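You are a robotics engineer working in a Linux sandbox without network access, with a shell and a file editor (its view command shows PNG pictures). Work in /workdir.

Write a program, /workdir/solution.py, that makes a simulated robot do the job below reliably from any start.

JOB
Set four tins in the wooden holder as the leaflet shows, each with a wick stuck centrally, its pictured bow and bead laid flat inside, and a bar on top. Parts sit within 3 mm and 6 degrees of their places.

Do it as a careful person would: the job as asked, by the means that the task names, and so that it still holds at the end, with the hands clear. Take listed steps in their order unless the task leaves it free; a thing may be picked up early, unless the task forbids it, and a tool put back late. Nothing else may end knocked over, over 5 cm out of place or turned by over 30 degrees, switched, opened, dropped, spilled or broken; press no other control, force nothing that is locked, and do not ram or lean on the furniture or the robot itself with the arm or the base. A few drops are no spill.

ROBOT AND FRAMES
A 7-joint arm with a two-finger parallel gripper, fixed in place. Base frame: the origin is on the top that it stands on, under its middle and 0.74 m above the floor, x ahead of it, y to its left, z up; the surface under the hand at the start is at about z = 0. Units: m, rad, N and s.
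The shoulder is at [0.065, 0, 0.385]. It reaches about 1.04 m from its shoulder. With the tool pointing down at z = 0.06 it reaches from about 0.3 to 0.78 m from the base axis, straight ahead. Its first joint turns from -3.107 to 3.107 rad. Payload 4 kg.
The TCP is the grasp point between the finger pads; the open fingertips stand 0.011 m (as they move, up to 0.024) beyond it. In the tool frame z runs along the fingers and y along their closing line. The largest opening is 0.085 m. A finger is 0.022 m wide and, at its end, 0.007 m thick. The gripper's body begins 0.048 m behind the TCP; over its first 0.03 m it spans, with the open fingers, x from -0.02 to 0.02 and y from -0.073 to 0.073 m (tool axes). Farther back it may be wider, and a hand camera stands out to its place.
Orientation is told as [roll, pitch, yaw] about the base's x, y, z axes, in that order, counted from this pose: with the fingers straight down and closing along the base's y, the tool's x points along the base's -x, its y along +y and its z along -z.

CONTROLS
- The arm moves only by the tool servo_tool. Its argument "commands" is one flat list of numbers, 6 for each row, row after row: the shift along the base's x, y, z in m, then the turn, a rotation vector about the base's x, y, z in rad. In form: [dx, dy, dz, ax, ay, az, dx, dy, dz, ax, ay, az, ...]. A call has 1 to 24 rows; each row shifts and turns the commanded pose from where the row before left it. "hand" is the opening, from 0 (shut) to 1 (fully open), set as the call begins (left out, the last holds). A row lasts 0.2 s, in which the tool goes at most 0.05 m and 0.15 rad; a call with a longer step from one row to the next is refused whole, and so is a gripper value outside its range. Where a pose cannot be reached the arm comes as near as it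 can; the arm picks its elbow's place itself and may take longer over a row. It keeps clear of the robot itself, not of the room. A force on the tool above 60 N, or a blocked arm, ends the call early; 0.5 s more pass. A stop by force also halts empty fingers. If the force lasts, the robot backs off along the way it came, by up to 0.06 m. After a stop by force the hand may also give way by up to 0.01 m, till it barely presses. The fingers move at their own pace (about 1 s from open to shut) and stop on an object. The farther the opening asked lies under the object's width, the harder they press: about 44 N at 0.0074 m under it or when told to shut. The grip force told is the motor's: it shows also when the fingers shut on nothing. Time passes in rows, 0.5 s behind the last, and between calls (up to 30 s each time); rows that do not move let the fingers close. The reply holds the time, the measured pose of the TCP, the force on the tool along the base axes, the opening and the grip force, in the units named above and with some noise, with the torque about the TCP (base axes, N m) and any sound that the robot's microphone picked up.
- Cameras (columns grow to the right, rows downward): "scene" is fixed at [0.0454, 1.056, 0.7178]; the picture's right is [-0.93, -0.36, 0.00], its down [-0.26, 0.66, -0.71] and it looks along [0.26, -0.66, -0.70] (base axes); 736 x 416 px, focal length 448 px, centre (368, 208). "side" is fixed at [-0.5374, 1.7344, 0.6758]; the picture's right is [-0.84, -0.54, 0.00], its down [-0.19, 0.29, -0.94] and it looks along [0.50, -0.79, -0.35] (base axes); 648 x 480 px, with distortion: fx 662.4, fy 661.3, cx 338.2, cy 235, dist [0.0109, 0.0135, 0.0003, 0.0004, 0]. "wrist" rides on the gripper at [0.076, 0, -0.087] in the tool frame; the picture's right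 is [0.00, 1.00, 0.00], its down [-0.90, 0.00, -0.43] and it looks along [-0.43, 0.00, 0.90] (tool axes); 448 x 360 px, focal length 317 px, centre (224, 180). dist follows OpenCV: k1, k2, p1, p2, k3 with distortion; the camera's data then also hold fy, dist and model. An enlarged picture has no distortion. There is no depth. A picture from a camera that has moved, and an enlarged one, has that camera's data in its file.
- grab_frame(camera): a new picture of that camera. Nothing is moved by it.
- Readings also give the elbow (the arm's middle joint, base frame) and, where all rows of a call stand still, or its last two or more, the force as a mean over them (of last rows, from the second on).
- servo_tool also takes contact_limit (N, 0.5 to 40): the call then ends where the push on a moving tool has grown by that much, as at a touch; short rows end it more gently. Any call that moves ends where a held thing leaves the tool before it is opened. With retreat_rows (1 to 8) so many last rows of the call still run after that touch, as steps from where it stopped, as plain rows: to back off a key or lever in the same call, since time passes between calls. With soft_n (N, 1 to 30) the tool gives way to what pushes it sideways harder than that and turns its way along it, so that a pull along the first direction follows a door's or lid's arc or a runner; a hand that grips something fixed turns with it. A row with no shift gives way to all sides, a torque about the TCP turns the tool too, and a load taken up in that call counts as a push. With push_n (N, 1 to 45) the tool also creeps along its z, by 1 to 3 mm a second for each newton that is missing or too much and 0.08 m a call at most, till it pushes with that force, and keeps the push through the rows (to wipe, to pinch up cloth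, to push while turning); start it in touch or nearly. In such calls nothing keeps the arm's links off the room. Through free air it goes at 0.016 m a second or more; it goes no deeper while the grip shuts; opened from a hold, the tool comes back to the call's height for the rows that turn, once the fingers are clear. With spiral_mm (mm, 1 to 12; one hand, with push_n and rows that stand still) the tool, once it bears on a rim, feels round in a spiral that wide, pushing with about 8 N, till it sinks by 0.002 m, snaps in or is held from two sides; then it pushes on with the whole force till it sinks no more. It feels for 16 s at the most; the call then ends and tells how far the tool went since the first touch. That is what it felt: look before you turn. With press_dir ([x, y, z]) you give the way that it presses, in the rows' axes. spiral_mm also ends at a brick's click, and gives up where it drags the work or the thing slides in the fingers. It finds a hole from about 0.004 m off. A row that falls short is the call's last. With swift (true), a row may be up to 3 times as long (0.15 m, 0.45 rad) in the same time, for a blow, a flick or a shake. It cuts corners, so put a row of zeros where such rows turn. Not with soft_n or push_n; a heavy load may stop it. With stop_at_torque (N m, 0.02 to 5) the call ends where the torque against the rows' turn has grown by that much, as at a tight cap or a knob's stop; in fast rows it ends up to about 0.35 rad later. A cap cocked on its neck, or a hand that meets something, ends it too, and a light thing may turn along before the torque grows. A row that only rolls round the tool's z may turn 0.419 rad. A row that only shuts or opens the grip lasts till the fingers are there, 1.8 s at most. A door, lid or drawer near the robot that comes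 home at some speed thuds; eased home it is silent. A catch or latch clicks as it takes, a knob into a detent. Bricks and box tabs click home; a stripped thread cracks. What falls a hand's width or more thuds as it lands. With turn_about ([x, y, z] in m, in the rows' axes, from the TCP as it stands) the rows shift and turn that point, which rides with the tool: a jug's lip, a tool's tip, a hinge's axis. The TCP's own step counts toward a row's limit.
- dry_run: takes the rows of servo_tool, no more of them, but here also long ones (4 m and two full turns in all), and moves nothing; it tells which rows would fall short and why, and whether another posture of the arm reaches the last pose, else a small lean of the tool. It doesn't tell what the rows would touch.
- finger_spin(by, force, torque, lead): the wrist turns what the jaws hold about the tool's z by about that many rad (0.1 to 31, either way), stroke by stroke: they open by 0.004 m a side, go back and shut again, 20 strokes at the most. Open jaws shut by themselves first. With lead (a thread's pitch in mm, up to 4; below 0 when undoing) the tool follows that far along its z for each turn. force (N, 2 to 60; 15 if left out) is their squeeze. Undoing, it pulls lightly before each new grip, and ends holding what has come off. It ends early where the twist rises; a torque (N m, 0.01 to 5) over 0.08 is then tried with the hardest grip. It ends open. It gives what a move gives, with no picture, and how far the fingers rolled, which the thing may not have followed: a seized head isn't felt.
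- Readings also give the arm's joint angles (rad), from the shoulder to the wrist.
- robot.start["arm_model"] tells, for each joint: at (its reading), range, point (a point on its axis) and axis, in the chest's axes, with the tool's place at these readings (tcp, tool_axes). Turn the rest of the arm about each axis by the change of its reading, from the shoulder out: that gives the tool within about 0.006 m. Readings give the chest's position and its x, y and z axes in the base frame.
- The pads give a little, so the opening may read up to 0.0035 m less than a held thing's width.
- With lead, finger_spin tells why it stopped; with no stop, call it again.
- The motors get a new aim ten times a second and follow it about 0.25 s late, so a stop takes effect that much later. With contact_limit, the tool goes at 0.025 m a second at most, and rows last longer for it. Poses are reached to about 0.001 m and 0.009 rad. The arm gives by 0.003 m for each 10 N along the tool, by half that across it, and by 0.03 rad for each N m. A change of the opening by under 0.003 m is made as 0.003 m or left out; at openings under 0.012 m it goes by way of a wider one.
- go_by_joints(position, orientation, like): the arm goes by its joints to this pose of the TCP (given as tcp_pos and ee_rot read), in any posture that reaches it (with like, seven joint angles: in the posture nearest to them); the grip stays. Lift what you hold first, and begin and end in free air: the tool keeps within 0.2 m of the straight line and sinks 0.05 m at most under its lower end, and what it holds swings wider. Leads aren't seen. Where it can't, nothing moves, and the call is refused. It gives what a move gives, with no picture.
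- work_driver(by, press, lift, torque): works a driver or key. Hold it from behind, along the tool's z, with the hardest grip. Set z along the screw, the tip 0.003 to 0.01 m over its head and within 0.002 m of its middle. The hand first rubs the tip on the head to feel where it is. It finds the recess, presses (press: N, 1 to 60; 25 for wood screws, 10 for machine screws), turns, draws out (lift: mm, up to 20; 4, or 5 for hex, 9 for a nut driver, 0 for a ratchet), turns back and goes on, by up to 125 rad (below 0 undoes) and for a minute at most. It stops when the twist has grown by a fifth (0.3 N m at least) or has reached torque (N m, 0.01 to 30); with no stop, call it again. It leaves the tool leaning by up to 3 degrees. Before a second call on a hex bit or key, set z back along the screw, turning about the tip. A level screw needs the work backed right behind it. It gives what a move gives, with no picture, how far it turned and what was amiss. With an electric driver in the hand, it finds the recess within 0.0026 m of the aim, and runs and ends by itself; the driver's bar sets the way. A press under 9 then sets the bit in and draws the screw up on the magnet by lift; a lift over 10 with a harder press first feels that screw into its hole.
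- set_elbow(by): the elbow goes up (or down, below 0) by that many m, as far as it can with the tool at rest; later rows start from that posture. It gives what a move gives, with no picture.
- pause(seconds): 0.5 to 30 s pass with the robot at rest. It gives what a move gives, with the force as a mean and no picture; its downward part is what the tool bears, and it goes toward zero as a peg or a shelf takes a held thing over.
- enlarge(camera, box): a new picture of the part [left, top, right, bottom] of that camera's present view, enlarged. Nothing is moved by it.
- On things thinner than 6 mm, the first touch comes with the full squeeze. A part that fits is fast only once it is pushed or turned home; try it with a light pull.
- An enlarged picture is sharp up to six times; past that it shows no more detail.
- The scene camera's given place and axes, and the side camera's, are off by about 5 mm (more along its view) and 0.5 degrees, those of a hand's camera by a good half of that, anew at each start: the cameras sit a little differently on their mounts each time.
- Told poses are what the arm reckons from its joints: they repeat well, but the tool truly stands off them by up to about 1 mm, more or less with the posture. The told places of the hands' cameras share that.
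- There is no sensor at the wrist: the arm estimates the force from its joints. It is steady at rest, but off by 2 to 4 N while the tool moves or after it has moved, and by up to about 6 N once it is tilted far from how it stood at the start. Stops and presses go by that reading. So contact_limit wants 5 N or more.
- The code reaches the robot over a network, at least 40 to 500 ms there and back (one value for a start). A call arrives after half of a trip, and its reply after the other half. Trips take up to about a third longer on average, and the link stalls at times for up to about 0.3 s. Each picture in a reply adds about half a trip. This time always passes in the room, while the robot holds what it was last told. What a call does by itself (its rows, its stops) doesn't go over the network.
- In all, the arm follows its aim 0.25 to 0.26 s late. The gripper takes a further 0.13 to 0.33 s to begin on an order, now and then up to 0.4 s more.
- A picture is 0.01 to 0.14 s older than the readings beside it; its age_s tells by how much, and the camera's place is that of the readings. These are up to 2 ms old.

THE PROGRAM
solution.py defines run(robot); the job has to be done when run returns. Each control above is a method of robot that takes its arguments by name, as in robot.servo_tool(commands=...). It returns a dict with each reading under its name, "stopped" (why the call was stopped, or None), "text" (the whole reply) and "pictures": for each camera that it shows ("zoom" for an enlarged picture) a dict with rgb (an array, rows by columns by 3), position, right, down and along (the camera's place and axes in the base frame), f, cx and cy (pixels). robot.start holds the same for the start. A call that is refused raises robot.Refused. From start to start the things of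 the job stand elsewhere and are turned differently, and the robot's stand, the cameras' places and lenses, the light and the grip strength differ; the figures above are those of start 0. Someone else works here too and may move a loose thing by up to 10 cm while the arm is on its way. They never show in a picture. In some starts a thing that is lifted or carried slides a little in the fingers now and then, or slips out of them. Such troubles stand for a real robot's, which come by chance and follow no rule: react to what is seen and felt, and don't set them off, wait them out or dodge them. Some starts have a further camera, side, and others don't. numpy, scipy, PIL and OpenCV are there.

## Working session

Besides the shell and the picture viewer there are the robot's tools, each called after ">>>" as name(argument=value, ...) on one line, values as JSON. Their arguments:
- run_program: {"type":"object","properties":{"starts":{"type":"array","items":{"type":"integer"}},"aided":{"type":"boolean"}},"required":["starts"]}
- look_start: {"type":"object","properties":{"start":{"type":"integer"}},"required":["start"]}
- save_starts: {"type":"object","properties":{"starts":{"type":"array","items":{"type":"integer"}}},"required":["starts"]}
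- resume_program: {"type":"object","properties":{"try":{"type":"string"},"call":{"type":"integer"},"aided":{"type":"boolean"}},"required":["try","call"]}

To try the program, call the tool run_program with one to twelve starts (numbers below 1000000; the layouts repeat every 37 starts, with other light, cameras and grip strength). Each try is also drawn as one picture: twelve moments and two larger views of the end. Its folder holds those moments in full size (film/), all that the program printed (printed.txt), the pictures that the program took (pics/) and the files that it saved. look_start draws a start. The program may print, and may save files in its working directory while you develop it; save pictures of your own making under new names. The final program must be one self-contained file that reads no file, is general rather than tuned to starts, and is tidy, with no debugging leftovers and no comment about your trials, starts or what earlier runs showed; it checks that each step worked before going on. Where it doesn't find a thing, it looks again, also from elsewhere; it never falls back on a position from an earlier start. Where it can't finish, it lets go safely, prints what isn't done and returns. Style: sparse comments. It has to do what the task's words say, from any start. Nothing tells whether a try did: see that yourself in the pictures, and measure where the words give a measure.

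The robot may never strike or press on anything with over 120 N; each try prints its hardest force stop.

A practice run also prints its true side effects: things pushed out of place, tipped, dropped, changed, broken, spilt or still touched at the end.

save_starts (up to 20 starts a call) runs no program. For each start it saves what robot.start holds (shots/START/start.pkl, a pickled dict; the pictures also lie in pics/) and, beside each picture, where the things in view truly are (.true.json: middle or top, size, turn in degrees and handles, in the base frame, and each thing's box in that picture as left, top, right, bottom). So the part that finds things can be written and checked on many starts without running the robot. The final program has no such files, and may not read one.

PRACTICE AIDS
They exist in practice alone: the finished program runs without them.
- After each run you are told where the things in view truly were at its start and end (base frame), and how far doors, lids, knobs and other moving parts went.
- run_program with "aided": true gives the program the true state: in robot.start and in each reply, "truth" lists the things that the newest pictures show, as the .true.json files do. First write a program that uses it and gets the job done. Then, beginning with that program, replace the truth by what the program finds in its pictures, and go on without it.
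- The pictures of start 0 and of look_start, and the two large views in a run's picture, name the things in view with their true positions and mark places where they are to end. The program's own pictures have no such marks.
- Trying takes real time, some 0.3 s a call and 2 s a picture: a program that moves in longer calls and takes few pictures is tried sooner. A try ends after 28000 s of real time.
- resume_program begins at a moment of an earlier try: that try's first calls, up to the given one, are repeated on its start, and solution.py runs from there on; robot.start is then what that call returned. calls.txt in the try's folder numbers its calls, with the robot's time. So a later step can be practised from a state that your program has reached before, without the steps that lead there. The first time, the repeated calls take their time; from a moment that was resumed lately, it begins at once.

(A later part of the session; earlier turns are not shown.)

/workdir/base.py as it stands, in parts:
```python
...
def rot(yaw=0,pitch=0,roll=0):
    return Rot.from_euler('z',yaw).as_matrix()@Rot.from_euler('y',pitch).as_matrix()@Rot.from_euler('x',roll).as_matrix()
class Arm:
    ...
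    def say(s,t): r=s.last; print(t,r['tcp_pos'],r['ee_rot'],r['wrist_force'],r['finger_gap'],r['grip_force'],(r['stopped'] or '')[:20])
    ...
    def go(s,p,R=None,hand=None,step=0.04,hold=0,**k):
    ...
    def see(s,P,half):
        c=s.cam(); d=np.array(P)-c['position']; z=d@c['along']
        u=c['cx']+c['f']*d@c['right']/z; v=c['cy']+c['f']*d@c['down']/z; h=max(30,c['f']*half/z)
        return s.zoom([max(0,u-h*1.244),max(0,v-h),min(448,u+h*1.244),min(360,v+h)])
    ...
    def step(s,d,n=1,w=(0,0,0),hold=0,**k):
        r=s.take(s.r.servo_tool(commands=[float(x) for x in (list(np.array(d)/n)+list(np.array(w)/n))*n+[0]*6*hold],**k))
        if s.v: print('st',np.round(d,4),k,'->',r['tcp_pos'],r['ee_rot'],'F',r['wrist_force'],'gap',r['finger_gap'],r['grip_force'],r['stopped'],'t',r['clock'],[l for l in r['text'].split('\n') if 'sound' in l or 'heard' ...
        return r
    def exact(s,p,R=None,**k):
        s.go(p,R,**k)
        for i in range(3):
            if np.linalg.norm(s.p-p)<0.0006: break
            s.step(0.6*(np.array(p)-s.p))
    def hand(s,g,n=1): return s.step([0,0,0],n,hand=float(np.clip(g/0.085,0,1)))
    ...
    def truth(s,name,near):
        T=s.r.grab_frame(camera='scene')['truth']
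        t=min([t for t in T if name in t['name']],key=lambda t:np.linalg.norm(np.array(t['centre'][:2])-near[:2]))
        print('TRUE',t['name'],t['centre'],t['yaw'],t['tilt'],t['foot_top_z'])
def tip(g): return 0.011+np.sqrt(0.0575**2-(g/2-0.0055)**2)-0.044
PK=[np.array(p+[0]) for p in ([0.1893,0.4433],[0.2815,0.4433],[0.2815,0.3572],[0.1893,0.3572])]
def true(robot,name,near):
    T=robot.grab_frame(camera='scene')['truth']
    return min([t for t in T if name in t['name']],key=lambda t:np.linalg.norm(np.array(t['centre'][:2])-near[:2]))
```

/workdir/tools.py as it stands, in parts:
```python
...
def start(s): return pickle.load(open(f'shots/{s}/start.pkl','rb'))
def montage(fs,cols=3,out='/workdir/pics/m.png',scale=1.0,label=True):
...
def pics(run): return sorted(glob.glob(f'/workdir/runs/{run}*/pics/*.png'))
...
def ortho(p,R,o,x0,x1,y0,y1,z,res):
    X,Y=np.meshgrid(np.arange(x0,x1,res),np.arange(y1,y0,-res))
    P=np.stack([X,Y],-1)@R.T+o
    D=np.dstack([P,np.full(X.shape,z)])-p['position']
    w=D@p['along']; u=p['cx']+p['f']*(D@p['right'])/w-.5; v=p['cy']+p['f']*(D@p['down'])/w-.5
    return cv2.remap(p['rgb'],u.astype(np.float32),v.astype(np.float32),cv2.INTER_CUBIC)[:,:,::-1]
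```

>>> resume_program(try="009_start0", call=83, aided=true)

```text
start 0: the program ran to its end; ended at 214 s after 75 calls; force stops 1, the hardest at 67 N; side effects: wt bow2 is still touched; wt tin1 is still touched; picture: runs/010_start0/film.png
truly, at the start (base frame, m): unwicked tin middle [0.212, 0.672, 0.013], turned -129.0 degrees; tabbed wick middle [0.19, 0.301, 0.027], turned -136.0 degrees; puffy black bow middle [0.251, 0.247, 0.008], turned -80.0 degrees; large yellow bead middle [0.209, 0.201, 0.011], turned -90.0 degrees; wick bar middle [0.468, 0.701, 0.006], turned 145.0 degrees; unwicked tin middle [0.073, 0.474, 0.013], turned 24.0 degrees; tabbed wick middle [0.37, 0.261, 0.027], turned 70.0 degrees; puffy red bow middle [0.167, 0.247, 0.008], turned -105.0 degrees; large green bead middle [0.293, 0.201, 0.011], turned -90.0 degrees; wick bar middle [0.348, 0.554, 0.006], turned -97.0 degrees; unwicked tin middle [0.39, 0.443, 0.013], turned 142.0 degrees; tabbed wick middle [0.391, 0.089, 0.027], turned -164.0 degrees; puffy blue bow middle [0.293, 0.247, 0.008], turned -90.0 degrees; large pink bead middle [0.167, 0.201, 0.011], turned -90.0 degrees; wick bar middle [0.25, 0.568, 0.006], turned 98.0 degrees; unwicked tin middle [0.072, 0.671, 0.013], turned -63.0 degrees
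truly, at the end (base frame, m): unwicked tin middle [0.282, 0.356, 0.019], turned -132.0 degrees; tabbed wick middle [0.283, 0.446, 0.022], turned -52.0 degrees; puffy black bow middle [0.252, 0.247, 0.008], turned -79.0 degrees; large yellow bead middle [0.207, 0.193, 0.011], turned -49.0 degrees; wick bar middle [0.468, 0.701, 0.006], turned 145.0 degrees; unwicked tin middle [0.282, 0.355, 0.109], turned 23.0 degrees; tabbed wick middle [0.279, 0.355, 0.125], turned 70.0 degrees; puffy red bow middle [0.172, 0.248, 0.008], turned -106.0 degrees; large green bead middle [0.285, 0.188, 0.011], turned 11.0 degrees; wick bar middle [0.348, 0.554, 0.006], turned -97.0 degrees; unwicked tin middle [0.281, 0.443, 0.019], turned 134.0 degrees; tabbed wick middle [0.275, 0.378, 0.03], turned -153.0 degrees; puffy blue bow middle [0.29, 0.355, 0.105], turned -90.0 degrees; large pink bead middle [0.159, 0.189, 0.011], turned 8.0 degrees; wick bar middle [0.25, 0.568, 0.006], turned 98.0 degrees; unwicked tin middle [0.072, 0.671, 0.013], turned -63.0 degrees
blue grip [0.2892, 0.2469, 0.0319] [0.0, 0.26, 0.003] [-1.0, 1.2, -0.7] 0.0229 16.9 
TRUE puffy blue bow [0.293, 0.247, 0.008] -90.0 0 [0.004, 0.012]
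down drop 0.0053 [0.1947, 0.4439, 0.041] [-0.005, 0.258, 0.0] [-1.3, 1.4, -1.0] 0.0229 16.3 stopped in row 9: th
TRUE puffy blue bow [0.199, 0.444, 0.017] -90.0 0 [0.013, 0.022]
TRUE unwicked tin [0.19, 0.444, 0.02] 23.0 0 [0.006, 0.033]
drop 0.0088 [0.1943, 0.4433, 0.0445] [-0.005, 0.258, 0.0] [-1.2, 1.9, -2.3] 0.0229 16.5 
open [0.1944, 0.4435, 0.0442] [-0.005, 0.258, 0.0] [-1.2, 1.9, -2.2] 0.0229 0.1 
TRUE puffy blue bow [0.199, 0.443, 0.02] -90.0 0 [0.016, 0.025]
TRUE puffy blue bow [0.2, 0.443, 0.091] -90.0 0 [0.086, 0.095]
black grip [0.2539, 0.2499, 0.0418] [0.018, 0.234, 0.185] [1.8, -0.3, 23.0] 0.0229 17.1 
TRUE puffy black bow [0.254, 0.249, 0.007] -79.0 4 [0.002, 0.012]
down drop 0.0187 [0.2884, 0.4428, 0.0544] [-0.005, 0.258, 0.0] [-2.2, -0.6, 0.5] 0.0229 21.1 stopped in row 3: th
TRUE puffy black bow [0.251, 0.247, 0.008] -79.0 0 [0.004, 0.012]
TRUE unwicked tin [0.282, 0.441, 0.023] 141.0 12 [0.003, 0.044]
drop 0.0209 [0.2884, 0.4421, 0.0566] [-0.007, 0.258, 0.0] [-1.3, -0.2, -1.0] 0.0229 21.2 
open [0.2885, 0.4423, 0.0567] [-0.007, 0.258, 0.0] [-1.3, -0.2, -0.9] 0.0232 0.0 
TRUE puffy black bow [0.251, 0.247, 0.008] -79.0 0 [0.004, 0.012]
TRUE puffy black bow [0.251, 0.247, 0.008] -79.0 0 [0.004, 0.012]
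red grip [0.1583, 0.2507, 0.0382] [0.014, -0.014, -0.271] [-1.8, -0.8, 32.7] 0.0229 17.2 
TRUE puffy red bow [0.171, 0.248, 0.006] -106.0 8 [0.001, 0.011]
down drop 0.0200 [0.2809, 0.3565, 0.0537] [0.01, -0.005, -0.001] [-1.8, 1.4, 4.0] 0.0229 16.4 stopped in row 3: th
TRUE puffy red bow [0.172, 0.248, 0.008] -106.0 0 [0.004, 0.012]
TRUE unwicked tin [0.282, 0.358, 0.02] -132.0 3 [0.005, 0.034]
drop 0.0219 [0.2797, 0.3546, 0.0556] [0.0, -0.002, -0.002] [-0.3, 1.6, -0.3] 0.0229 17.0 
open [0.2797, 0.3546, 0.0558] [-0.002, -0.002, -0.002] [-0.8, 1.2, -0.2] 0.0232 0.1 
TRUE puffy red bow [0.172, 0.248, 0.008] -106.0 0 [0.004, 0.012]
TRUE puffy red bow [0.172, 0.248, 0.008] -106.0 0 [0.004, 0.012]
```

```bash
cd /workdir && cut -c1-150 runs/010*/printed.txt | head -12; python3 -c "
from tools import *
f=[x for x in pics('010') if 'zoom' in x]
montage(f,3,scale=0.8)"
```

```text
blue grip [0.2892, 0.2469, 0.0319] [0.0, 0.26, 0.003] [-1.0, 1.2, -0.7] 0.0229 16.9 
TRUE puffy blue bow [0.293, 0.247, 0.008] -90.0 0 [0.004, 0.012]
down drop 0.0053 [0.1947, 0.4439, 0.041] [-0.005, 0.258, 0.0] [-1.3, 1.4, -1.0] 0.0229 16.3 stopped in row 9: th
TRUE puffy blue bow [0.199, 0.444, 0.017] -90.0 0 [0.013, 0.022]
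TRUE unwicked tin [0.19, 0.444, 0.02] 23.0 0 [0.006, 0.033]
drop 0.0088 [0.1943, 0.4433, 0.0445] [-0.005, 0.258, 0.0] [-1.2, 1.9, -2.3] 0.0229 16.5 
open [0.1944, 0.4435, 0.0442] [-0.005, 0.258, 0.0] [-1.2, 1.9, -2.2] 0.0229 0.1 
TRUE puffy blue bow [0.199, 0.443, 0.02] -90.0 0 [0.016, 0.025]
TRUE puffy blue bow [0.2, 0.443, 0.091] -90.0 0 [0.086, 0.095]
black grip [0.2539, 0.2499, 0.0418] [0.018, 0.234, 0.185] [1.8, -0.3, 23.0] 0.0229 17.1 
TRUE puffy black bow [0.254, 0.249, 0.007] -79.0 4 [0.002, 0.012]
down drop 0.0187 [0.2884, 0.4428, 0.0544] [-0.005, 0.258, 0.0] [-2.2, -0.6, 0.5] 0.0229 21.1 stopped in row 3: th
```

View /workdir/pics/m.png

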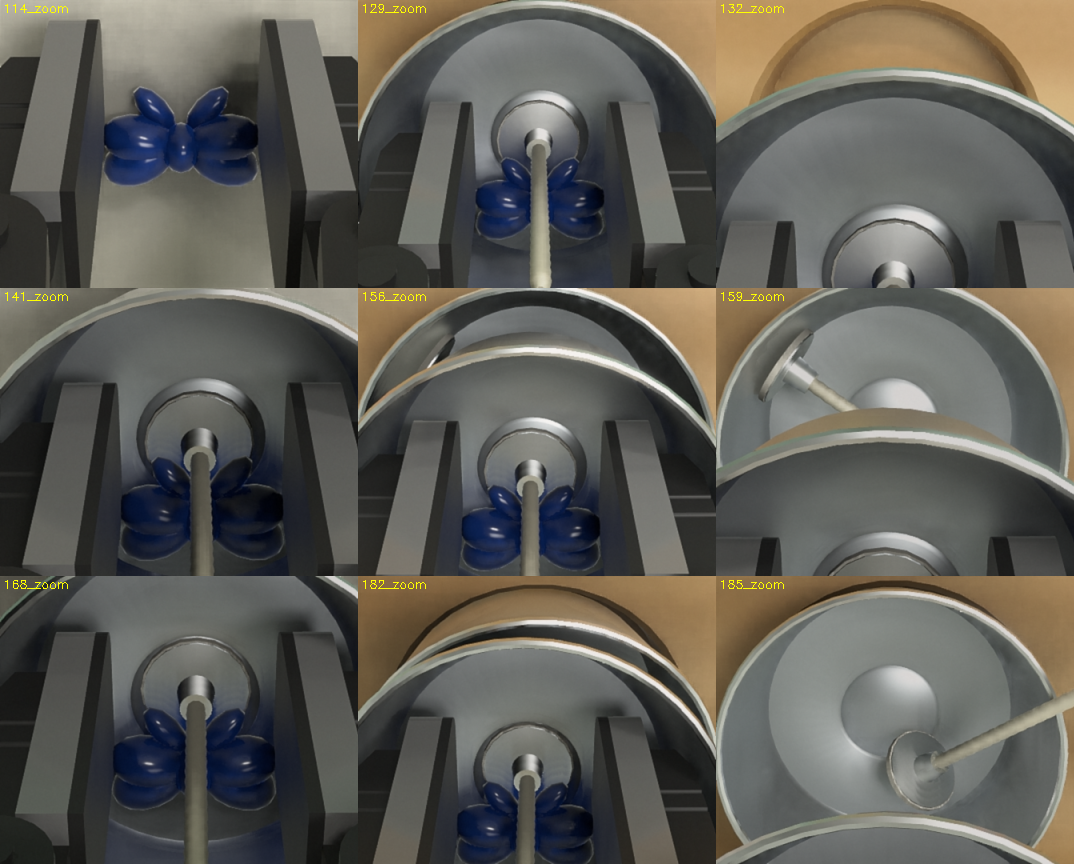

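```bash
cd /workdir && python3 -c "
from tools import *
im=ortho(start(0)['pictures']['scene'],np.eye(2),np.zeros(2),-0.3,0.3,-0.2,0.8,0,0.002)
row=im[100].astype(int); print([(round(-0.3+i*.002,3),row[i].tolist()) for i in range(84,106,2)])"
cat base.py > solution.py; cat >> solution.py <<'E'
def run(robot):
    a=Arm(robot)
    a.go([-0.16,0.56,0.12],rot(-np.pi/2),hand=0)
    for ang in (0,22,45,90):
        out=[]; x0=-0.16
        for d in ((2,5,8,11,14,17,20,25,30) if ang<90 else (5,20)):
            a.go([x0,0.56,0.024-d/1000],rot(-np.pi/2+np.radians(ang)),hold=1)
            a.step([0.072 if x0==-0.16 else 0.018,0,0],24 if x0==-0.16 else 18,contact_limit=5)
            out.append((round(24-a.p[2]*1000,1),round(a.p[0]*1000,1),'' if a.last['stopped'] else 'free'))
            x0=a.p[0]-0.008; a.step([-0.008,0,0])
        a.go([-0.16,0.56,0.04])
        print(ang,' '.join(f'{d}:{x}{s}' for d,x,s in out))
E
```

```text
[(-0.132, [171, 195, 167]), (-0.128, [173, 196, 167]), (-0.124, [173, 196, 168]), (-0.12, [170, 192, 165]), (-0.116, [171, 193, 165]), (-0.112, [172, 195, 166]), (-0.108, [171, 193, 165]), (-0.104, [173, 196, 168]), (-0.1, [173, 198, 169]), (-0.096, [173, 196, 167]), (-0.092, [172, 194, 166])]
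```

>>> run_program(starts=[0], aided=true)

```text
start 0: the program ran to its end; ended at 164 s after 93 calls; force stops 0; side effects: none; picture: runs/011_start0/film.png
truly, at the start (base frame, m): unwicked tin middle [0.212, 0.672, 0.013], turned -129.0 degrees; tabbed wick middle [0.19, 0.301, 0.027], turned -136.0 degrees; puffy black bow middle [0.251, 0.247, 0.008], turned -80.0 degrees; large yellow bead middle [0.209, 0.201, 0.011], turned -90.0 degrees; wick bar middle [0.468, 0.701, 0.006], turned 145.0 degrees; unwicked tin middle [0.073, 0.474, 0.013], turned 24.0 degrees; tabbed wick middle [0.37, 0.261, 0.027], turned 70.0 degrees; puffy red bow middle [0.167, 0.247, 0.008], turned -105.0 degrees; large green bead middle [0.293, 0.201, 0.011], turned -90.0 degrees; wick bar middle [0.348, 0.554, 0.006], turned -97.0 degrees; unwicked tin middle [0.39, 0.443, 0.013], turned 142.0 degrees; tabbed wick middle [0.391, 0.089, 0.027], turned -164.0 degrees; puffy blue bow middle [0.293, 0.247, 0.008], turned -90.0 degrees; large pink bead middle [0.167, 0.201, 0.011], turned -90.0 degrees; wick bar middle [0.25, 0.568, 0.006], turned 98.0 degrees; unwicked tin middle [0.072, 0.671, 0.013], turned -63.0 degrees
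truly, at the end (base frame, m): unwicked tin middle [0.212, 0.672, 0.013], turned -129.0 degrees; puffy black bow middle [0.251, 0.247, 0.008], turned -80.0 degrees; large yellow bead middle [0.209, 0.201, 0.011], turned -90.0 degrees; wick bar middle [0.468, 0.701, 0.006], turned 145.0 degrees; unwicked tin middle [0.073, 0.474, 0.013], turned 24.0 degrees; tabbed wick middle [0.37, 0.261, 0.027], turned 70.0 degrees; puffy red bow middle [0.167, 0.247, 0.008], turned -105.0 degrees; large green bead middle [0.293, 0.201, 0.011], turned -90.0 degrees; wick bar middle [0.348, 0.554, 0.006], turned -97.0 degrees; unwicked tin middle [0.39, 0.443, 0.013], turned 142.0 degrees; tabbed wick middle [0.391, 0.089, 0.027], turned -164.0 degrees; puffy blue bow middle [0.293, 0.247, 0.008], turned -90.0 degrees; large pink bead middle [0.167, 0.201, 0.011], turned -90.0 degrees; wick bar middle [0.25, 0.568, 0.006], turned 98.0 degrees; unwicked tin middle [0.072, 0.671, 0.013], turned -63.0 degrees; puffy purple bow middle [0.209, 0.247, 0.008], turned -70.0 degrees
0 1.3:-160.6 4.9:-161.1 6.8:-166.1 11.1:-167.5 13.8:-167.5 17.3:-167.6 19.4:-167.7 25.0:-167.7 29.5:-167.9
22 0.0:-157.8 4.4:-164.5 8.0:-168.1 11.2:-169.6 14.0:-169.2 17.1:-169.3 20.0:-169.2 25.1:-169.2 29.8:-169.3
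45 0.2:-155.8 0.2:-163.1 8.0:-168.0 10.4:-168.9 14.0:-169.1 15.8:-168.5 20.2:-168.8 24.8:-168.8 30.0:-168.9
90 0.3:-160.5 20.0:-166.0
```

```bash
cd /workdir && cat base.py > solution.py; cat >> solution.py <<'E'
def run(robot):
    a=Arm(robot)
    B=np.array([0.2943,0.247,0])
    a.go([0.28,0.247,0.13],rot(0),hand=0.03/0.085)
    for e in (0.0004,0.005,-0.003):
      out=[]
      for h in (7,6,5,4,2):
        a.exact(B+[e-0.011,0,0.004+h/1000+tip(0.023)],step=0.02)
        a.hand(0.019); out.append((round((a.p[2]-tip(0.023)-0.004)*1000,1),a.last['finger_gap']*1000,a.last['grip_force'])); a.hand(0.03)
      print(e,' '.join('%.1f:%.1f/%.0f'%o for o in out)); a.truth('blue',B)
    a.go(a.p+[0,0,0.04])
    B=np.array([0.293,0.201,0]); a.go(B+[0,0,0.06],hand=0.022/0.085)
    out=[]
    for h in (4,6,7,8,9,10):
        a.exact(B+[0,0,0.004+h/1000+tip(0.014)],step=0.02)
        a.hand(0.011); out.append((round((a.p[2]-tip(0.014)-0.004)*1000,1),a.last['finger_gap']*1000,a.last['grip_force'])); a.hand(0.022)
    print(' '.join('%.1f:%.1f/%.0f'%o for o in out)); a.truth('green',B)
    a.go(a.p+[0,0,0.04])
E
```

```text
(no output)
```

>>> resume_program(try="009_start0", call=83, aided=true)

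```text
start 0: the program ran to its end; ended at 249 s after 98 calls; force stops 0; side effects: none; picture: runs/012_start0/film.png
truly, at the start (base frame, m): unwicked tin middle [0.212, 0.672, 0.013], turned -129.0 degrees; tabbed wick middle [0.19, 0.301, 0.027], turned -136.0 degrees; puffy black bow middle [0.251, 0.247, 0.008], turned -80.0 degrees; large yellow bead middle [0.209, 0.201, 0.011], turned -90.0 degrees; wick bar middle [0.468, 0.701, 0.006], turned 145.0 degrees; unwicked tin middle [0.073, 0.474, 0.013], turned 24.0 degrees; tabbed wick middle [0.37, 0.261, 0.027], turned 70.0 degrees; puffy red bow middle [0.167, 0.247, 0.008], turned -105.0 degrees; large green bead middle [0.293, 0.201, 0.011], turned -90.0 degrees; wick bar middle [0.348, 0.554, 0.006], turned -97.0 degrees; unwicked tin middle [0.39, 0.443, 0.013], turned 142.0 degrees; tabbed wick middle [0.391, 0.089, 0.027], turned -164.0 degrees; puffy blue bow middle [0.293, 0.247, 0.008], turned -90.0 degrees; large pink bead middle [0.167, 0.201, 0.011], turned -90.0 degrees; wick bar middle [0.25, 0.568, 0.006], turned 98.0 degrees; unwicked tin middle [0.072, 0.671, 0.013], turned -63.0 degrees
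truly, at the end (base frame, m): unwicked tin middle [0.281, 0.357, 0.019], turned -130.0 degrees; tabbed wick middle [0.282, 0.443, 0.035], turned -136.0 degrees; puffy black bow middle [0.253, 0.244, 0.008], turned -81.0 degrees; large yellow bead middle [0.219, 0.206, 0.011], turned -116.0 degrees; wick bar middle [0.468, 0.701, 0.006], turned 145.0 degrees; unwicked tin middle [0.189, 0.444, 0.019], turned 23.0 degrees; tabbed wick middle [0.189, 0.443, 0.035], turned 70.0 degrees; puffy red bow middle [0.169, 0.245, 0.008], turned -106.0 degrees; large green bead middle [0.312, 0.208, 0.011], turned -19.0 degrees; wick bar middle [0.348, 0.554, 0.006], turned -97.0 degrees; unwicked tin middle [0.282, 0.444, 0.019], turned 141.0 degrees; tabbed wick middle [0.282, 0.358, 0.035], turned -142.0 degrees; puffy blue bow middle [0.298, 0.244, 0.008], turned -89.0 degrees; large pink bead middle [0.162, 0.196, 0.011], turned -60.0 degrees; wick bar middle [0.25, 0.568, 0.006], turned 98.0 degrees; unwicked tin middle [0.072, 0.671, 0.013], turned -63.0 degrees
0.0004 6.9:18.7/0 6.5:19.3/1 6.8:20.0/17 3.7:22.9/17 2.0:22.9/16
TRUE puffy blue bow [0.295, 0.247, 0.008] -86.0 0 [0.004, 0.012]
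0.005 7.1:19.3/0 6.7:19.3/0 6.9:18.0/2 3.7:22.9/16 1.5:22.9/17
TRUE puffy blue bow [0.295, 0.247, 0.008] -89.0 0 [0.004, 0.012]
-0.003 7.2:19.3/0 6.1:19.3/0 5.0:18.7/0 3.8:18.7/0 1.6:18.7/0
TRUE puffy blue bow [0.296, 0.247, 0.008] -89.0 0 [0.004, 0.012]
3.8:13.7/21 6.7:12.1/15 6.8:10.8/0 8.1:10.8/0 9.2:10.8/0 9.9:10.8/0
TRUE large green bead [0.312, 0.208, 0.011] -19.0 73 [0.002, 0.02]
```

```bash
cd /workdir && cat base.py > solution.py; cat >> solution.py <<'E'
def run(robot):
    a=Arm(robot)
    for (name,B,yaw,h,e),C in zip([('blue',[0.293,0.247],0,0.012,0.0004),('black',[0.251,0.247],10,0.0105,0.0004),('red',[0.167,0.247],-15,0.016,0.0032)],PK):
        Rp=rot(np.radians(yaw)); Rq=rot(0); ex=Rp[:,0]
        K=np.array([0.011,0,-tip(0.023)])
        G=np.r_[B,0.0065]+ex*(0.0013+e)-Rp@K
        a.go(np.r_[a.p[:2],0.11]); a.go(np.r_[G[:2],0.11],Rp,hand=0.032/0.085)
        a.exact(G,step=0.02)
        a.hand(0.019); a.say(name+' grip')
        a.go(np.r_[G[:2],0.11],step=0.02)
        Q=C+[0.0106+e,0,0.008+h]-Rq@K
        a.go(np.r_[Q[:2],0.11],Rq); a.exact(Q+[0,0,0.010],step=0.02); a.exact(Q,step=0.003)
        a.hand(0.0245); a.say('open')
        if a.last['finger_gap']<0.0238: return
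        a.go(a.p+[0,0,0.07],step=0.02); a.truth(name,C); a.see(C+[0,0,0.015],0.025)
    for (name,B,th,e),C in zip([('green',[0.293,0.201],0.26,0.002),('yellow',[0.209,0.201],0.26,0.0025),('pink',[0.167,0.201],0.35,0.0015)],PK):
        R=rot(0,-th); K=np.array([-0.011,0,-tip(0.014)])
        G=np.r_[B,0.004+0.0042]+[-e,0,0]-R@K
        a.go(np.r_[a.p[:2],0.11]); a.go(np.r_[G[:2],0.11],R,hand=0.022/0.085)
        a.exact(G+[0,0,0.012],step=0.02); a.exact(G,step=0.004)
        a.hand(0.011); a.say(name+' grip'); a.see(np.r_[B,0.011],0.02); hh=a.p[2]-0.004
        a.go(np.r_[G[:2],0.11],step=0.02); a.truth(name,a.p)
        Q=C+[-0.0125-e,0,0]-R@K; Q[2]=0.008+hh+0.0005
        a.go(np.r_[Q[:2],0.11],R); a.exact(Q+[0,0,0.010],step=0.02); a.exact(Q,step=0.003); a.truth(name,C)
        a.hand(0.016); a.say('open')
        if a.last['finger_gap']<0.015: return
        a.go(a.p+[0.015,0,0.07],step=0.01); a.truth(name,C); a.see(C+[0,0,0.015],0.025)
E
```

```text
(no output)
```

>>> resume_program(try="009_start0", call=83, aided=true)

```text
start 0: the program ran to its end; ended at 296 s after 121 calls; force stops 1, the hardest at 60 N; side effects: none; picture: runs/013_start0/film.png
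truly, at the start (base frame, m): unwicked tin middle [0.212, 0.672, 0.013], turned -129.0 degrees; tabbed wick middle [0.19, 0.301, 0.027], turned -136.0 degrees; puffy black bow middle [0.251, 0.247, 0.008], turned -80.0 degrees; large yellow bead middle [0.209, 0.201, 0.011], turned -90.0 degrees; wick bar middle [0.468, 0.701, 0.006], turned 145.0 degrees; unwicked tin middle [0.073, 0.474, 0.013], turned 24.0 degrees; tabbed wick middle [0.37, 0.261, 0.027], turned 70.0 degrees; puffy red bow middle [0.167, 0.247, 0.008], turned -105.0 degrees; large green bead middle [0.293, 0.201, 0.011], turned -90.0 degrees; wick bar middle [0.348, 0.554, 0.006], turned -97.0 degrees; unwicked tin middle [0.39, 0.443, 0.013], turned 142.0 degrees; tabbed wick middle [0.391, 0.089, 0.027], turned -164.0 degrees; puffy blue bow middle [0.293, 0.247, 0.008], turned -90.0 degrees; large pink bead middle [0.167, 0.201, 0.011], turned -90.0 degrees; wick bar middle [0.25, 0.568, 0.006], turned 98.0 degrees; unwicked tin middle [0.072, 0.671, 0.013], turned -63.0 degrees
truly, at the end (base frame, m): unwicked tin middle [0.282, 0.357, 0.019], turned -130.0 degrees; tabbed wick middle [0.168, 0.249, 0.033], turned -160.0 degrees; puffy black bow middle [0.255, 0.247, 0.008], turned -80.0 degrees; large yellow bead middle [0.212, 0.216, 0.011], turned -172.0 degrees; wick bar middle [0.468, 0.701, 0.006], turned 145.0 degrees; unwicked tin middle [0.235, 0.251, 0.022], turned 28.0 degrees; tabbed wick middle [0.231, 0.251, 0.038], turned 75.0 degrees; puffy red bow middle [0.193, 0.231, 0.008], turned -114.0 degrees; large green bead middle [0.31, 0.202, 0.011], turned 176.0 degrees; wick bar middle [0.348, 0.554, 0.006], turned -97.0 degrees; unwicked tin middle [0.167, 0.25, 0.017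], turned 112.0 degrees; tabbed wick middle [0.282, 0.357, 0.035], turned -142.0 degrees; puffy blue bow middle [0.243, 0.26, 0.018], turned -74.0 degrees; large pink bead middle [0.153, 0.194, 0.011], turned -19.0 degrees; wick bar middle [0.25, 0.568, 0.006], turned 98.0 degrees; unwicked tin middle [0.072, 0.671, 0.013], turned -63.0 degrees
blue grip [0.2838, 0.2469, 0.0308] [-0.005, -0.002, -0.002] [-1.5, 0.6, -1.3] 0.0229 16.7 
open [0.1887, 0.4432, 0.044] [0.005, 0.003, 0.005] [-1.7, -1.0, 1.1] 0.0245 0.0 
TRUE puffy blue bow [0.2, 0.444, 0.084] -89.0 8 [0.079, 0.089]
black grip [0.243, 0.247, 0.0453] [0.015, -0.052, 0.173] [-4.2, -0.4, 34.7] 0.0203 5.2 
open [0.2817, 0.4434, 0.0434] [-0.002, 0.0, 0.0] [-0.7, 0.2, 0.7] 0.0245 0.0 
TRUE puffy black bow [0.255, 0.248, 0.008] -80.0 0 [0.004, 0.012]
red grip [0.1597, 0.2476, 0.0348] [0.002, 0.002, -0.258] [-3.5, 0.4, 39.8] 0.0216 7.8 
open [0.2849, 0.3568, 0.0483] [0.0, 0.0, 0.0] [-1.7, 1.2, 0.0] 0.0248 0.1 
TRUE puffy red bow [0.195, 0.232, 0.008] -117.0 0 [0.004, 0.012]
green grip [0.2957, 0.2016, 0.0348] [0.002, -0.262, 0.0] [-1.7, -1.4, -1.2] 0.0115 2.9 
TRUE large green bead [0.31, 0.202, 0.011] 176.0 73 [-0.001, 0.023]
TRUE large green bead [0.31, 0.202, 0.011] 176.0 73 [-0.001, 0.023]
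open [0.1789, 0.4431, 0.0391] [0.002, -0.26, 0.0] [-1.5, 0.9, 0.3] 0.0157 0.0 
TRUE large green bead [0.31, 0.202, 0.011] 176.0 73 [-0.001, 0.023]
yellow grip [0.2114, 0.2224, 0.0787] [-0.016, -0.251, -0.01] [-1.5, 0.3, -1.8] 0.0108 0.0 
TRUE large yellow bead [0.212, 0.216, 0.011] -172.0 32 [0.001, 0.022]
TRUE large yellow bead [0.212, 0.216, 0.011] -172.0 32 [0.001, 0.022]
open [0.2705, 0.4436, 0.0834] [-0.007, -0.262, 0.006] [-1.6, -0.2, -0.6] 0.0157 0.1 
TRUE large yellow bead [0.212, 0.216, 0.011] -172.0 32 [0.001, 0.022]
pink grip [0.1763, 0.2248, 0.0671] [-0.028, -0.332, -0.001] [-1.9, 0.7, 1.0] 0.0108 0.0 
TRUE large pink bead [0.153, 0.194, 0.011] -19.0 71 [0.002, 0.021]
TRUE large pink bead [0.153, 0.194, 0.011] -19.0 71 [0.002, 0.021]
open [0.2697, 0.3571, 0.0714] [0.002, -0.349, -0.004] [-0.5, 0.7, 0.1] 0.0157 0.1 
TRUE large pink bead [0.153, 0.194, 0.011] -19.0 71 [0.002, 0.021]
```

```bash
cd /workdir && python3 -c "
from tools import *
f=[x for x in pics('013') if 'zoom' in x]
montage(f,3,scale=0.8)"
```

```text
(no output)
```

View /workdir/pics/m.png

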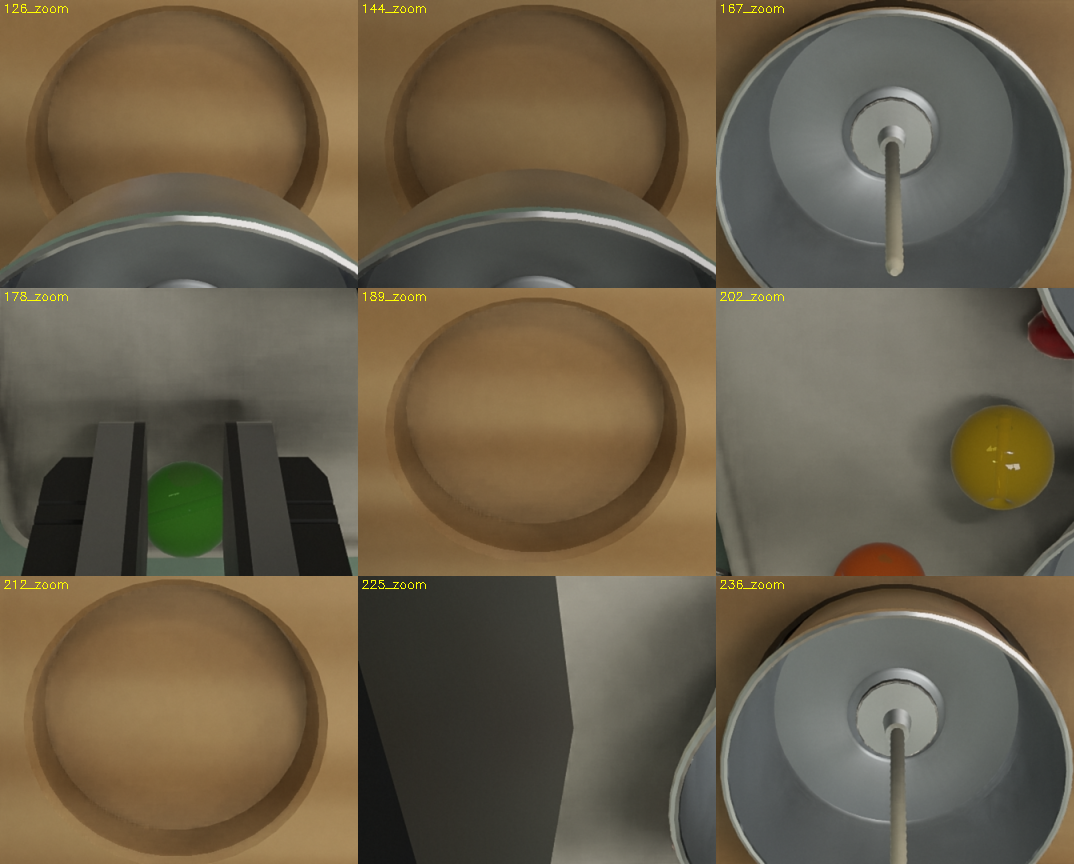

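```bash
cd /workdir && cat base.py > solution.py; cat >> solution.py <<'E'
def run(robot):
    a=Arm(robot)
    for (name,B,yaw,h,e),C in zip([('blue',[0.293,0.247],0,0.013,0.0004),('black',[0.251,0.247],10,0.0115,0.0010),('red',[0.167,0.247],-15,0.016,0.0032)],PK):
        Rp=rot(np.radians(yaw)); Rq=rot(0); ex=Rp[:,0]
        K=np.array([0.011,0,-tip(0.023)])
        G=np.r_[B,0.0065]+ex*(0.0013+e)-Rp@K
        a.go(np.r_[a.p[:2],0.11]); a.go(np.r_[G[:2],0.11],Rp,hand=0.032/0.085)
        a.exact(G,step=0.02)
        a.hand(0.019); a.say(name+' grip')
        a.go(np.r_[G[:2],0.11],step=0.02)
        Q=C+[0.0106+e,0,0.008+h]-Rq@K
        a.go(np.r_[Q[:2],0.11],Rq); a.exact(Q+[0,0,0.010],step=0.02); a.exact(Q,step=0.003); a.truth(name,C)
        a.hand(0.0245); a.say('open'); a.truth(name,C)
        a.hand(0.016)
        if a.last['finger_gap']>0.017: return
        a.go(a.p+[0,0,0.07],step=0.02); a.truth(name,C); a.see(C+[0,0,0.015],0.025)
        if true(robot,'tin',C)['centre'][2]>0.02: return
    for (name,B,th,e),C in zip([('green',[0.293,0.201],0.26,0.002),('yellow',[0.209,0.201],0.26,0.0025),('pink',[0.167,0.201],0.35,0.0015)],PK):
        R=rot(0,-th); K=np.array([-0.011,0,-tip(0.014)])
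        G=np.r_[B,0.004+0.0042]+[-e,0,0]-R@K
        a.go(np.r_[a.p[:2],0.11]); a.go(np.r_[G[:2],0.11],R,hand=0.022/0.085)
        a.exact(G+[0,0,0.012],step=0.02); a.exact(G,step=0.004)
        a.hand(0.011); a.say(name+' grip'); a.see(np.r_[B,0.011],0.02); hh=a.p[2]-0.004
        a.go(np.r_[G[:2],0.11],step=0.02); a.truth(name,a.p)
        Q=C+[-0.0125-e,0,0]-R@K; Q[2]=0.008+hh+0.0005
        a.go(np.r_[Q[:2],0.11],R); a.exact(Q+[0,0,0.010],step=0.02); a.exact(Q,step=0.003); a.truth(name,C)
        a.hand(0.016); a.say('open')
        if a.last['finger_gap']<0.015: return
        a.go(a.p+[0.015,0,0.07],step=0.01); a.truth(name,C); a.see(C+[0,0,0.015],0.025)
        if true(robot,'tin',C)['centre'][2]>0.02: return
E
```

```text
(no output)
```

>>> resume_program(try="009_start0", call=83, aided=true)

```text
start 0: the program ran to its end; ended at 305 s after 140 calls; force stops 0; side effects: none; picture: runs/014_start0/film.png
truly, at the start (base frame, m): unwicked tin middle [0.212, 0.672, 0.013], turned -129.0 degrees; tabbed wick middle [0.19, 0.301, 0.027], turned -136.0 degrees; puffy black bow middle [0.251, 0.247, 0.008], turned -80.0 degrees; large yellow bead middle [0.209, 0.201, 0.011], turned -90.0 degrees; wick bar middle [0.468, 0.701, 0.006], turned 145.0 degrees; unwicked tin middle [0.073, 0.474, 0.013], turned 24.0 degrees; tabbed wick middle [0.37, 0.261, 0.027], turned 70.0 degrees; puffy red bow middle [0.167, 0.247, 0.008], turned -105.0 degrees; large green bead middle [0.293, 0.201, 0.011], turned -90.0 degrees; wick bar middle [0.348, 0.554, 0.006], turned -97.0 degrees; unwicked tin middle [0.39, 0.443, 0.013], turned 142.0 degrees; tabbed wick middle [0.391, 0.089, 0.027], turned -164.0 degrees; puffy blue bow middle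 [0.293, 0.247, 0.008], turned -90.0 degrees; large pink bead middle [0.167, 0.201, 0.011], turned -90.0 degrees; wick bar middle [0.25, 0.568, 0.006], turned 98.0 degrees; unwicked tin middle [0.072, 0.671, 0.013], turned -63.0 degrees
truly, at the end (base frame, m): unwicked tin middle [0.282, 0.357, 0.019], turned -129.0 degrees; tabbed wick middle [0.282, 0.443, 0.035], turned -136.0 degrees; puffy black bow middle [0.292, 0.443, 0.013], turned -90.0 degrees; large yellow bead middle [0.209, 0.201, 0.011], turned -90.0 degrees; wick bar middle [0.468, 0.701, 0.006], turned 145.0 degrees; unwicked tin middle [0.189, 0.443, 0.019], turned 23.0 degrees; tabbed wick middle [0.189, 0.443, 0.035], turned 70.0 degrees; puffy red bow middle [0.293, 0.359, 0.013], turned -87.0 degrees; large green bead middle [0.177, 0.443, 0.016], turned -90.0 degrees; wick bar middle [0.348, 0.554, 0.006], turned -97.0 degrees; unwicked tin middle [0.282, 0.444, 0.019], turned 141.0 degrees; tabbed wick middle [0.283, 0.358, 0.035], turned -141.0 degrees; puffy blue bow middle [0.2, 0.443, 0.013], turned -89.0 degrees; large pink bead middle [0.167, 0.201, 0.011], turned -90.0 degrees; wick bar middle [0.25, 0.568, 0.006], turned 98.0 degrees; unwicked tin middle [0.072, 0.671, 0.013], turned -63.0 degrees
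blue grip [0.2838, 0.2469, 0.0308] [-0.005, -0.002, -0.002] [-1.5, 0.6, -1.3] 0.0229 16.7 
TRUE puffy blue bow [0.199, 0.443, 0.023] -90.0 1 [0.019, 0.028]
open [0.1894, 0.4429, 0.0452] [0.004, 0.003, 0.005] [-1.7, 2.1, -2.1] 0.0248 0.1 
TRUE puffy blue bow [0.2, 0.443, 0.013] -89.0 7 [0.008, 0.018]
TRUE puffy blue bow [0.2, 0.443, 0.013] -89.0 7 [0.008, 0.018]
black grip [0.2429, 0.2456, 0.0312] [0.0, 0.0, 0.171] [-3.3, 0.0, -0.5] 0.0229 16.8 
TRUE puffy black bow [0.291, 0.443, 0.021] -90.0 0 [0.017, 0.025]
open [0.2822, 0.4433, 0.0444] [-0.002, -0.002, 0.0] [0.5, -0.8, 0.4] 0.0248 0.0 
TRUE puffy black bow [0.292, 0.443, 0.013] -90.0 7 [0.008, 0.018]
TRUE puffy black bow [0.292, 0.443, 0.013] -90.0 7 [0.008, 0.018]
red grip [0.161, 0.2485, 0.0302] [-0.002, -0.004, -0.262] [-0.4, 1.4, 1.2] 0.0229 17.1 
TRUE puffy red bow [0.29, 0.358, 0.026] -90.0 1 [0.021, 0.03]
open [0.2841, 0.3574, 0.0488] [0.005, 0.003, 0.004] [-0.3, 0.5, -0.2] 0.0248 0.0 
TRUE puffy red bow [0.293, 0.359, 0.013] -87.0 7 [0.008, 0.018]
TRUE puffy red bow [0.293, 0.359, 0.013] -87.0 7 [0.008, 0.018]
green grip [0.295, 0.2009, 0.0347] [-0.005, -0.258, 0.004] [-0.9, 0.6, -0.5] 0.0148 17.2 
TRUE large green bead [0.294, 0.201, 0.087] -90.0 1 [0.079, 0.094]
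TRUE large green bead [0.177, 0.443, 0.016] -90.0 1 [0.009, 0.023]
open [0.1794, 0.443, 0.0399] [0.002, -0.263, -0.003] [-0.3, -0.2, -1.0] 0.0157 0.0 
TRUE large green bead [0.177, 0.443, 0.016] -90.0 0 [0.008, 0.023]
yellow grip [0.2111, 0.225, 0.0811] [-0.016, -0.253, -0.007] [-0.7, 0.0, 0.2] 0.0104 0.0 
TRUE large yellow bead [0.209, 0.201, 0.011] -90.0 0 [0.004, 0.018]
TRUE large yellow bead [0.209, 0.201, 0.011] -90.0 0 [0.004, 0.018]
open [0.271, 0.4431, 0.0861] [0.0, -0.263, 0.0] [-2.3, -0.8, 0.1] 0.0157 0.1 
TRUE large yellow bead [0.209, 0.201, 0.011] -90.0 0 [0.004, 0.018]
pink grip [0.1785, 0.2285, 0.0734] [-0.016, -0.327, -0.018] [-0.9, 1.3, 0.7] 0.0104 0.0 
TRUE large pink bead [0.167, 0.201, 0.011] -90.0 0 [0.004, 0.018]
TRUE large pink bead [0.167, 0.201, 0.011] -90.0 0 [0.004, 0.018]
open [0.2693, 0.3571, 0.078] [-0.002, -0.347, 0.0] [-3.3, -0.1, -1.6] 0.0157 0.2 
TRUE large pink bead [0.167, 0.201, 0.011] -90.0 0 [0.004, 0.018]
```

```bash
cd /workdir && head -c 900 runs/014*/printed.txt; python3 -c "
from tools import *
f=[x for x in pics('014') if 'zoom' in x]
montage(f,3,scale=0.8)"
```

```text
blue grip [0.2838, 0.2469, 0.0308] [-0.005, -0.002, -0.002] [-1.5, 0.6, -1.3] 0.0229 16.7 
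TRUE puffy blue bow [0.199, 0.443, 0.023] -90.0 1 [0.019, 0.028]
open [0.1894, 0.4429, 0.0452] [0.004, 0.003, 0.005] [-1.7, 2.1, -2.1] 0.0248 0.1 
TRUE puffy blue bow [0.2, 0.443, 0.013] -89.0 7 [0.008, 0.018]
TRUE puffy blue bow [0.2, 0.443, 0.013] -89.0 7 [0.008, 0.018]
black grip [0.2429, 0.2456, 0.0312] [0.0, 0.0, 0.171] [-3.3, 0.0, -0.5] 0.0229 16.8 
TRUE puffy black bow [0.291, 0.443, 0.021] -90.0 0 [0.017, 0.025]
open [0.2822, 0.4433, 0.0444] [-0.002, -0.002, 0.0] [0.5, -0.8, 0.4] 0.0248 0.0 
TRUE puffy black bow [0.292, 0.443, 0.013] -90.0 7 [0.008, 0.018]
TRUE puffy black bow [0.292, 0.443, 0.013] -90.0 7 [0.008, 0.018]
red grip [0.161, 0.2485, 0.0302] [-0.002, -0.004, -0.262] [-0.4, 1.4, 1.2] 0.0229 17.1 
TRUE puffy red bow [0.29, 0.358, 0.026] -90.0 1 [0.021, 0.03]
open [0.2841, 0.3574, 
```

View /workdir/pics/m.png

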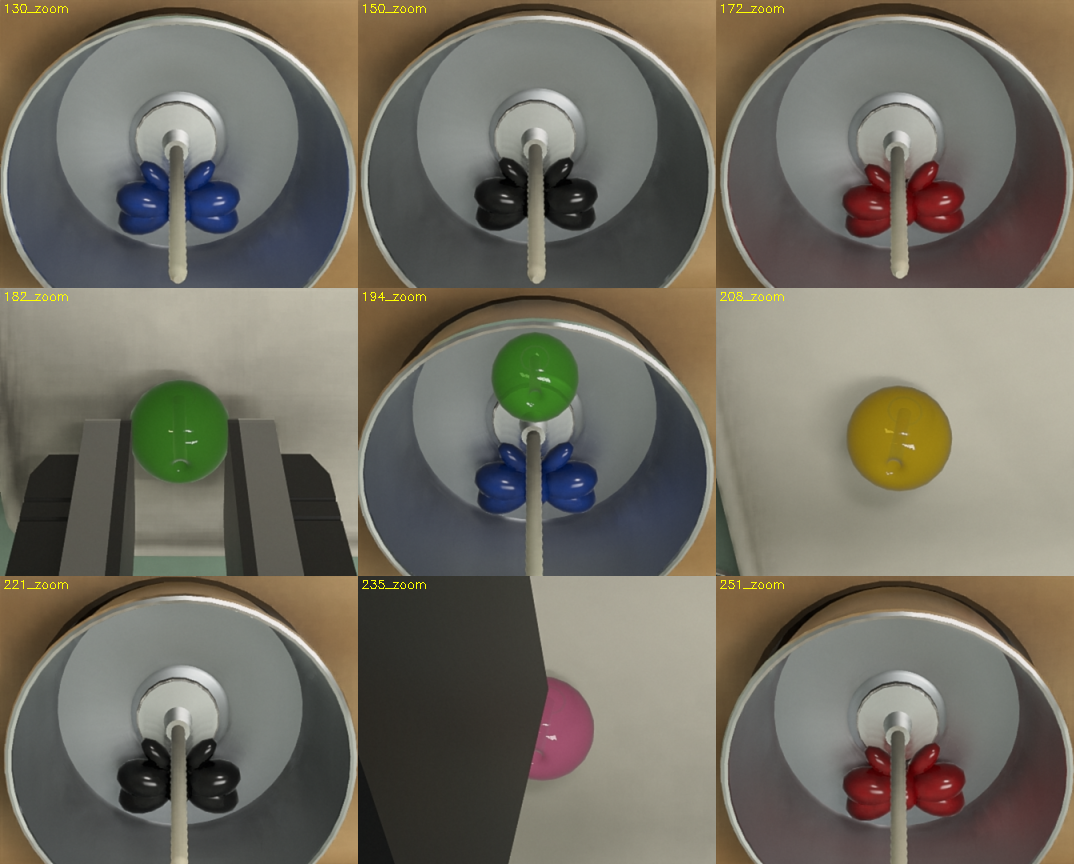

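```bash
cd /workdir && cat base.py > solution.py; cat >> solution.py <<'E'
def run(robot):
    a=Arm(robot)
    for (name,B,yaw,h,e,rho),C in zip([('blue',[0.293,0.247],0,0.012,0.0008,0.0106),('black',[0.251,0.247],10,0.015,0.0004,0.0135),('red',[0.167,0.247],-15,0.0125,0.0008,0.0085)],[np.array([0.30,0.63,-0.008]),PK[1],PK[2]]):
        Rp=rot(np.radians(yaw)); Rq=rot(0); ex=Rp[:,0]
        K=np.array([0.011,0,-tip(0.023)])
        G=np.r_[B,0.0065]+ex*(0.0013+e)-Rp@K
        a.go(np.r_[a.p[:2],0.11]); a.go(np.r_[G[:2],0.11],Rp,hand=0.032/0.085)
        a.exact(G,step=0.02)
        a.hand(0.019)
        a.go(np.r_[G[:2],0.11],step=0.02)
        Q=C+[rho+e,0,0.008+h]-Rq@K
        a.go(np.r_[Q[:2],0.11],Rq); a.exact(Q+[0,0,0.010],step=0.02); a.exact(Q,step=0.003)
        a.hand(0.0245); a.hand(0.016)
        if a.last['finger_gap']>0.017: return
        a.go(a.p+[0,0,0.07],step=0.02); a.truth(name,C); a.see(C+[0.01,0,0.012],0.01)
    t=true(robot,'bar',np.array([0.25,0.568])); B=np.array(t['centre'][:2]+[0]); Rp=rot(np.radians(t['yaw']))
    a.go(B+[0,0,0.11],rot(np.radians(t['yaw']-180)),hand=0.3); a.exact(B+[0,0,0.004+tip(0.014)],step=0.02); a.hand(0.011); a.say('bar'); a.see(B+[0,0,0.011],0.03)
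    a.go(B+[0,0,0.11],step=0.02); C=PK[1]
    a.go(C+[0,0,0.11],rot(-np.pi/2)); a.exact(C+[0,0,0.066+tip(0.014)],step=0.02); a.see(C+[0,0,0.06],0.02)
    a.step([0,0,-0.036],18,contact_limit=5); a.say('down'); a.see(C+[0,0,0.04],0.03)
    a.hand(0.022); a.go(C+[0,0,0.11],step=0.02); a.truth('bar',C); a.truth('tabbed',C); a.see(C+[0,0,0.04],0.04)
    r=robot.dry_run(commands=[-0.1,-0.25,-0.05,0,0,0, 0,0,0,0,0,1.5, 0,0,0,0,0,1.5, 0.2,0.6,0,0,0,0]); print(r)
    r=robot.dry_run(commands=[0,0,0.05,0,0,0]); print(r)
E
```

```text
(no output)
```

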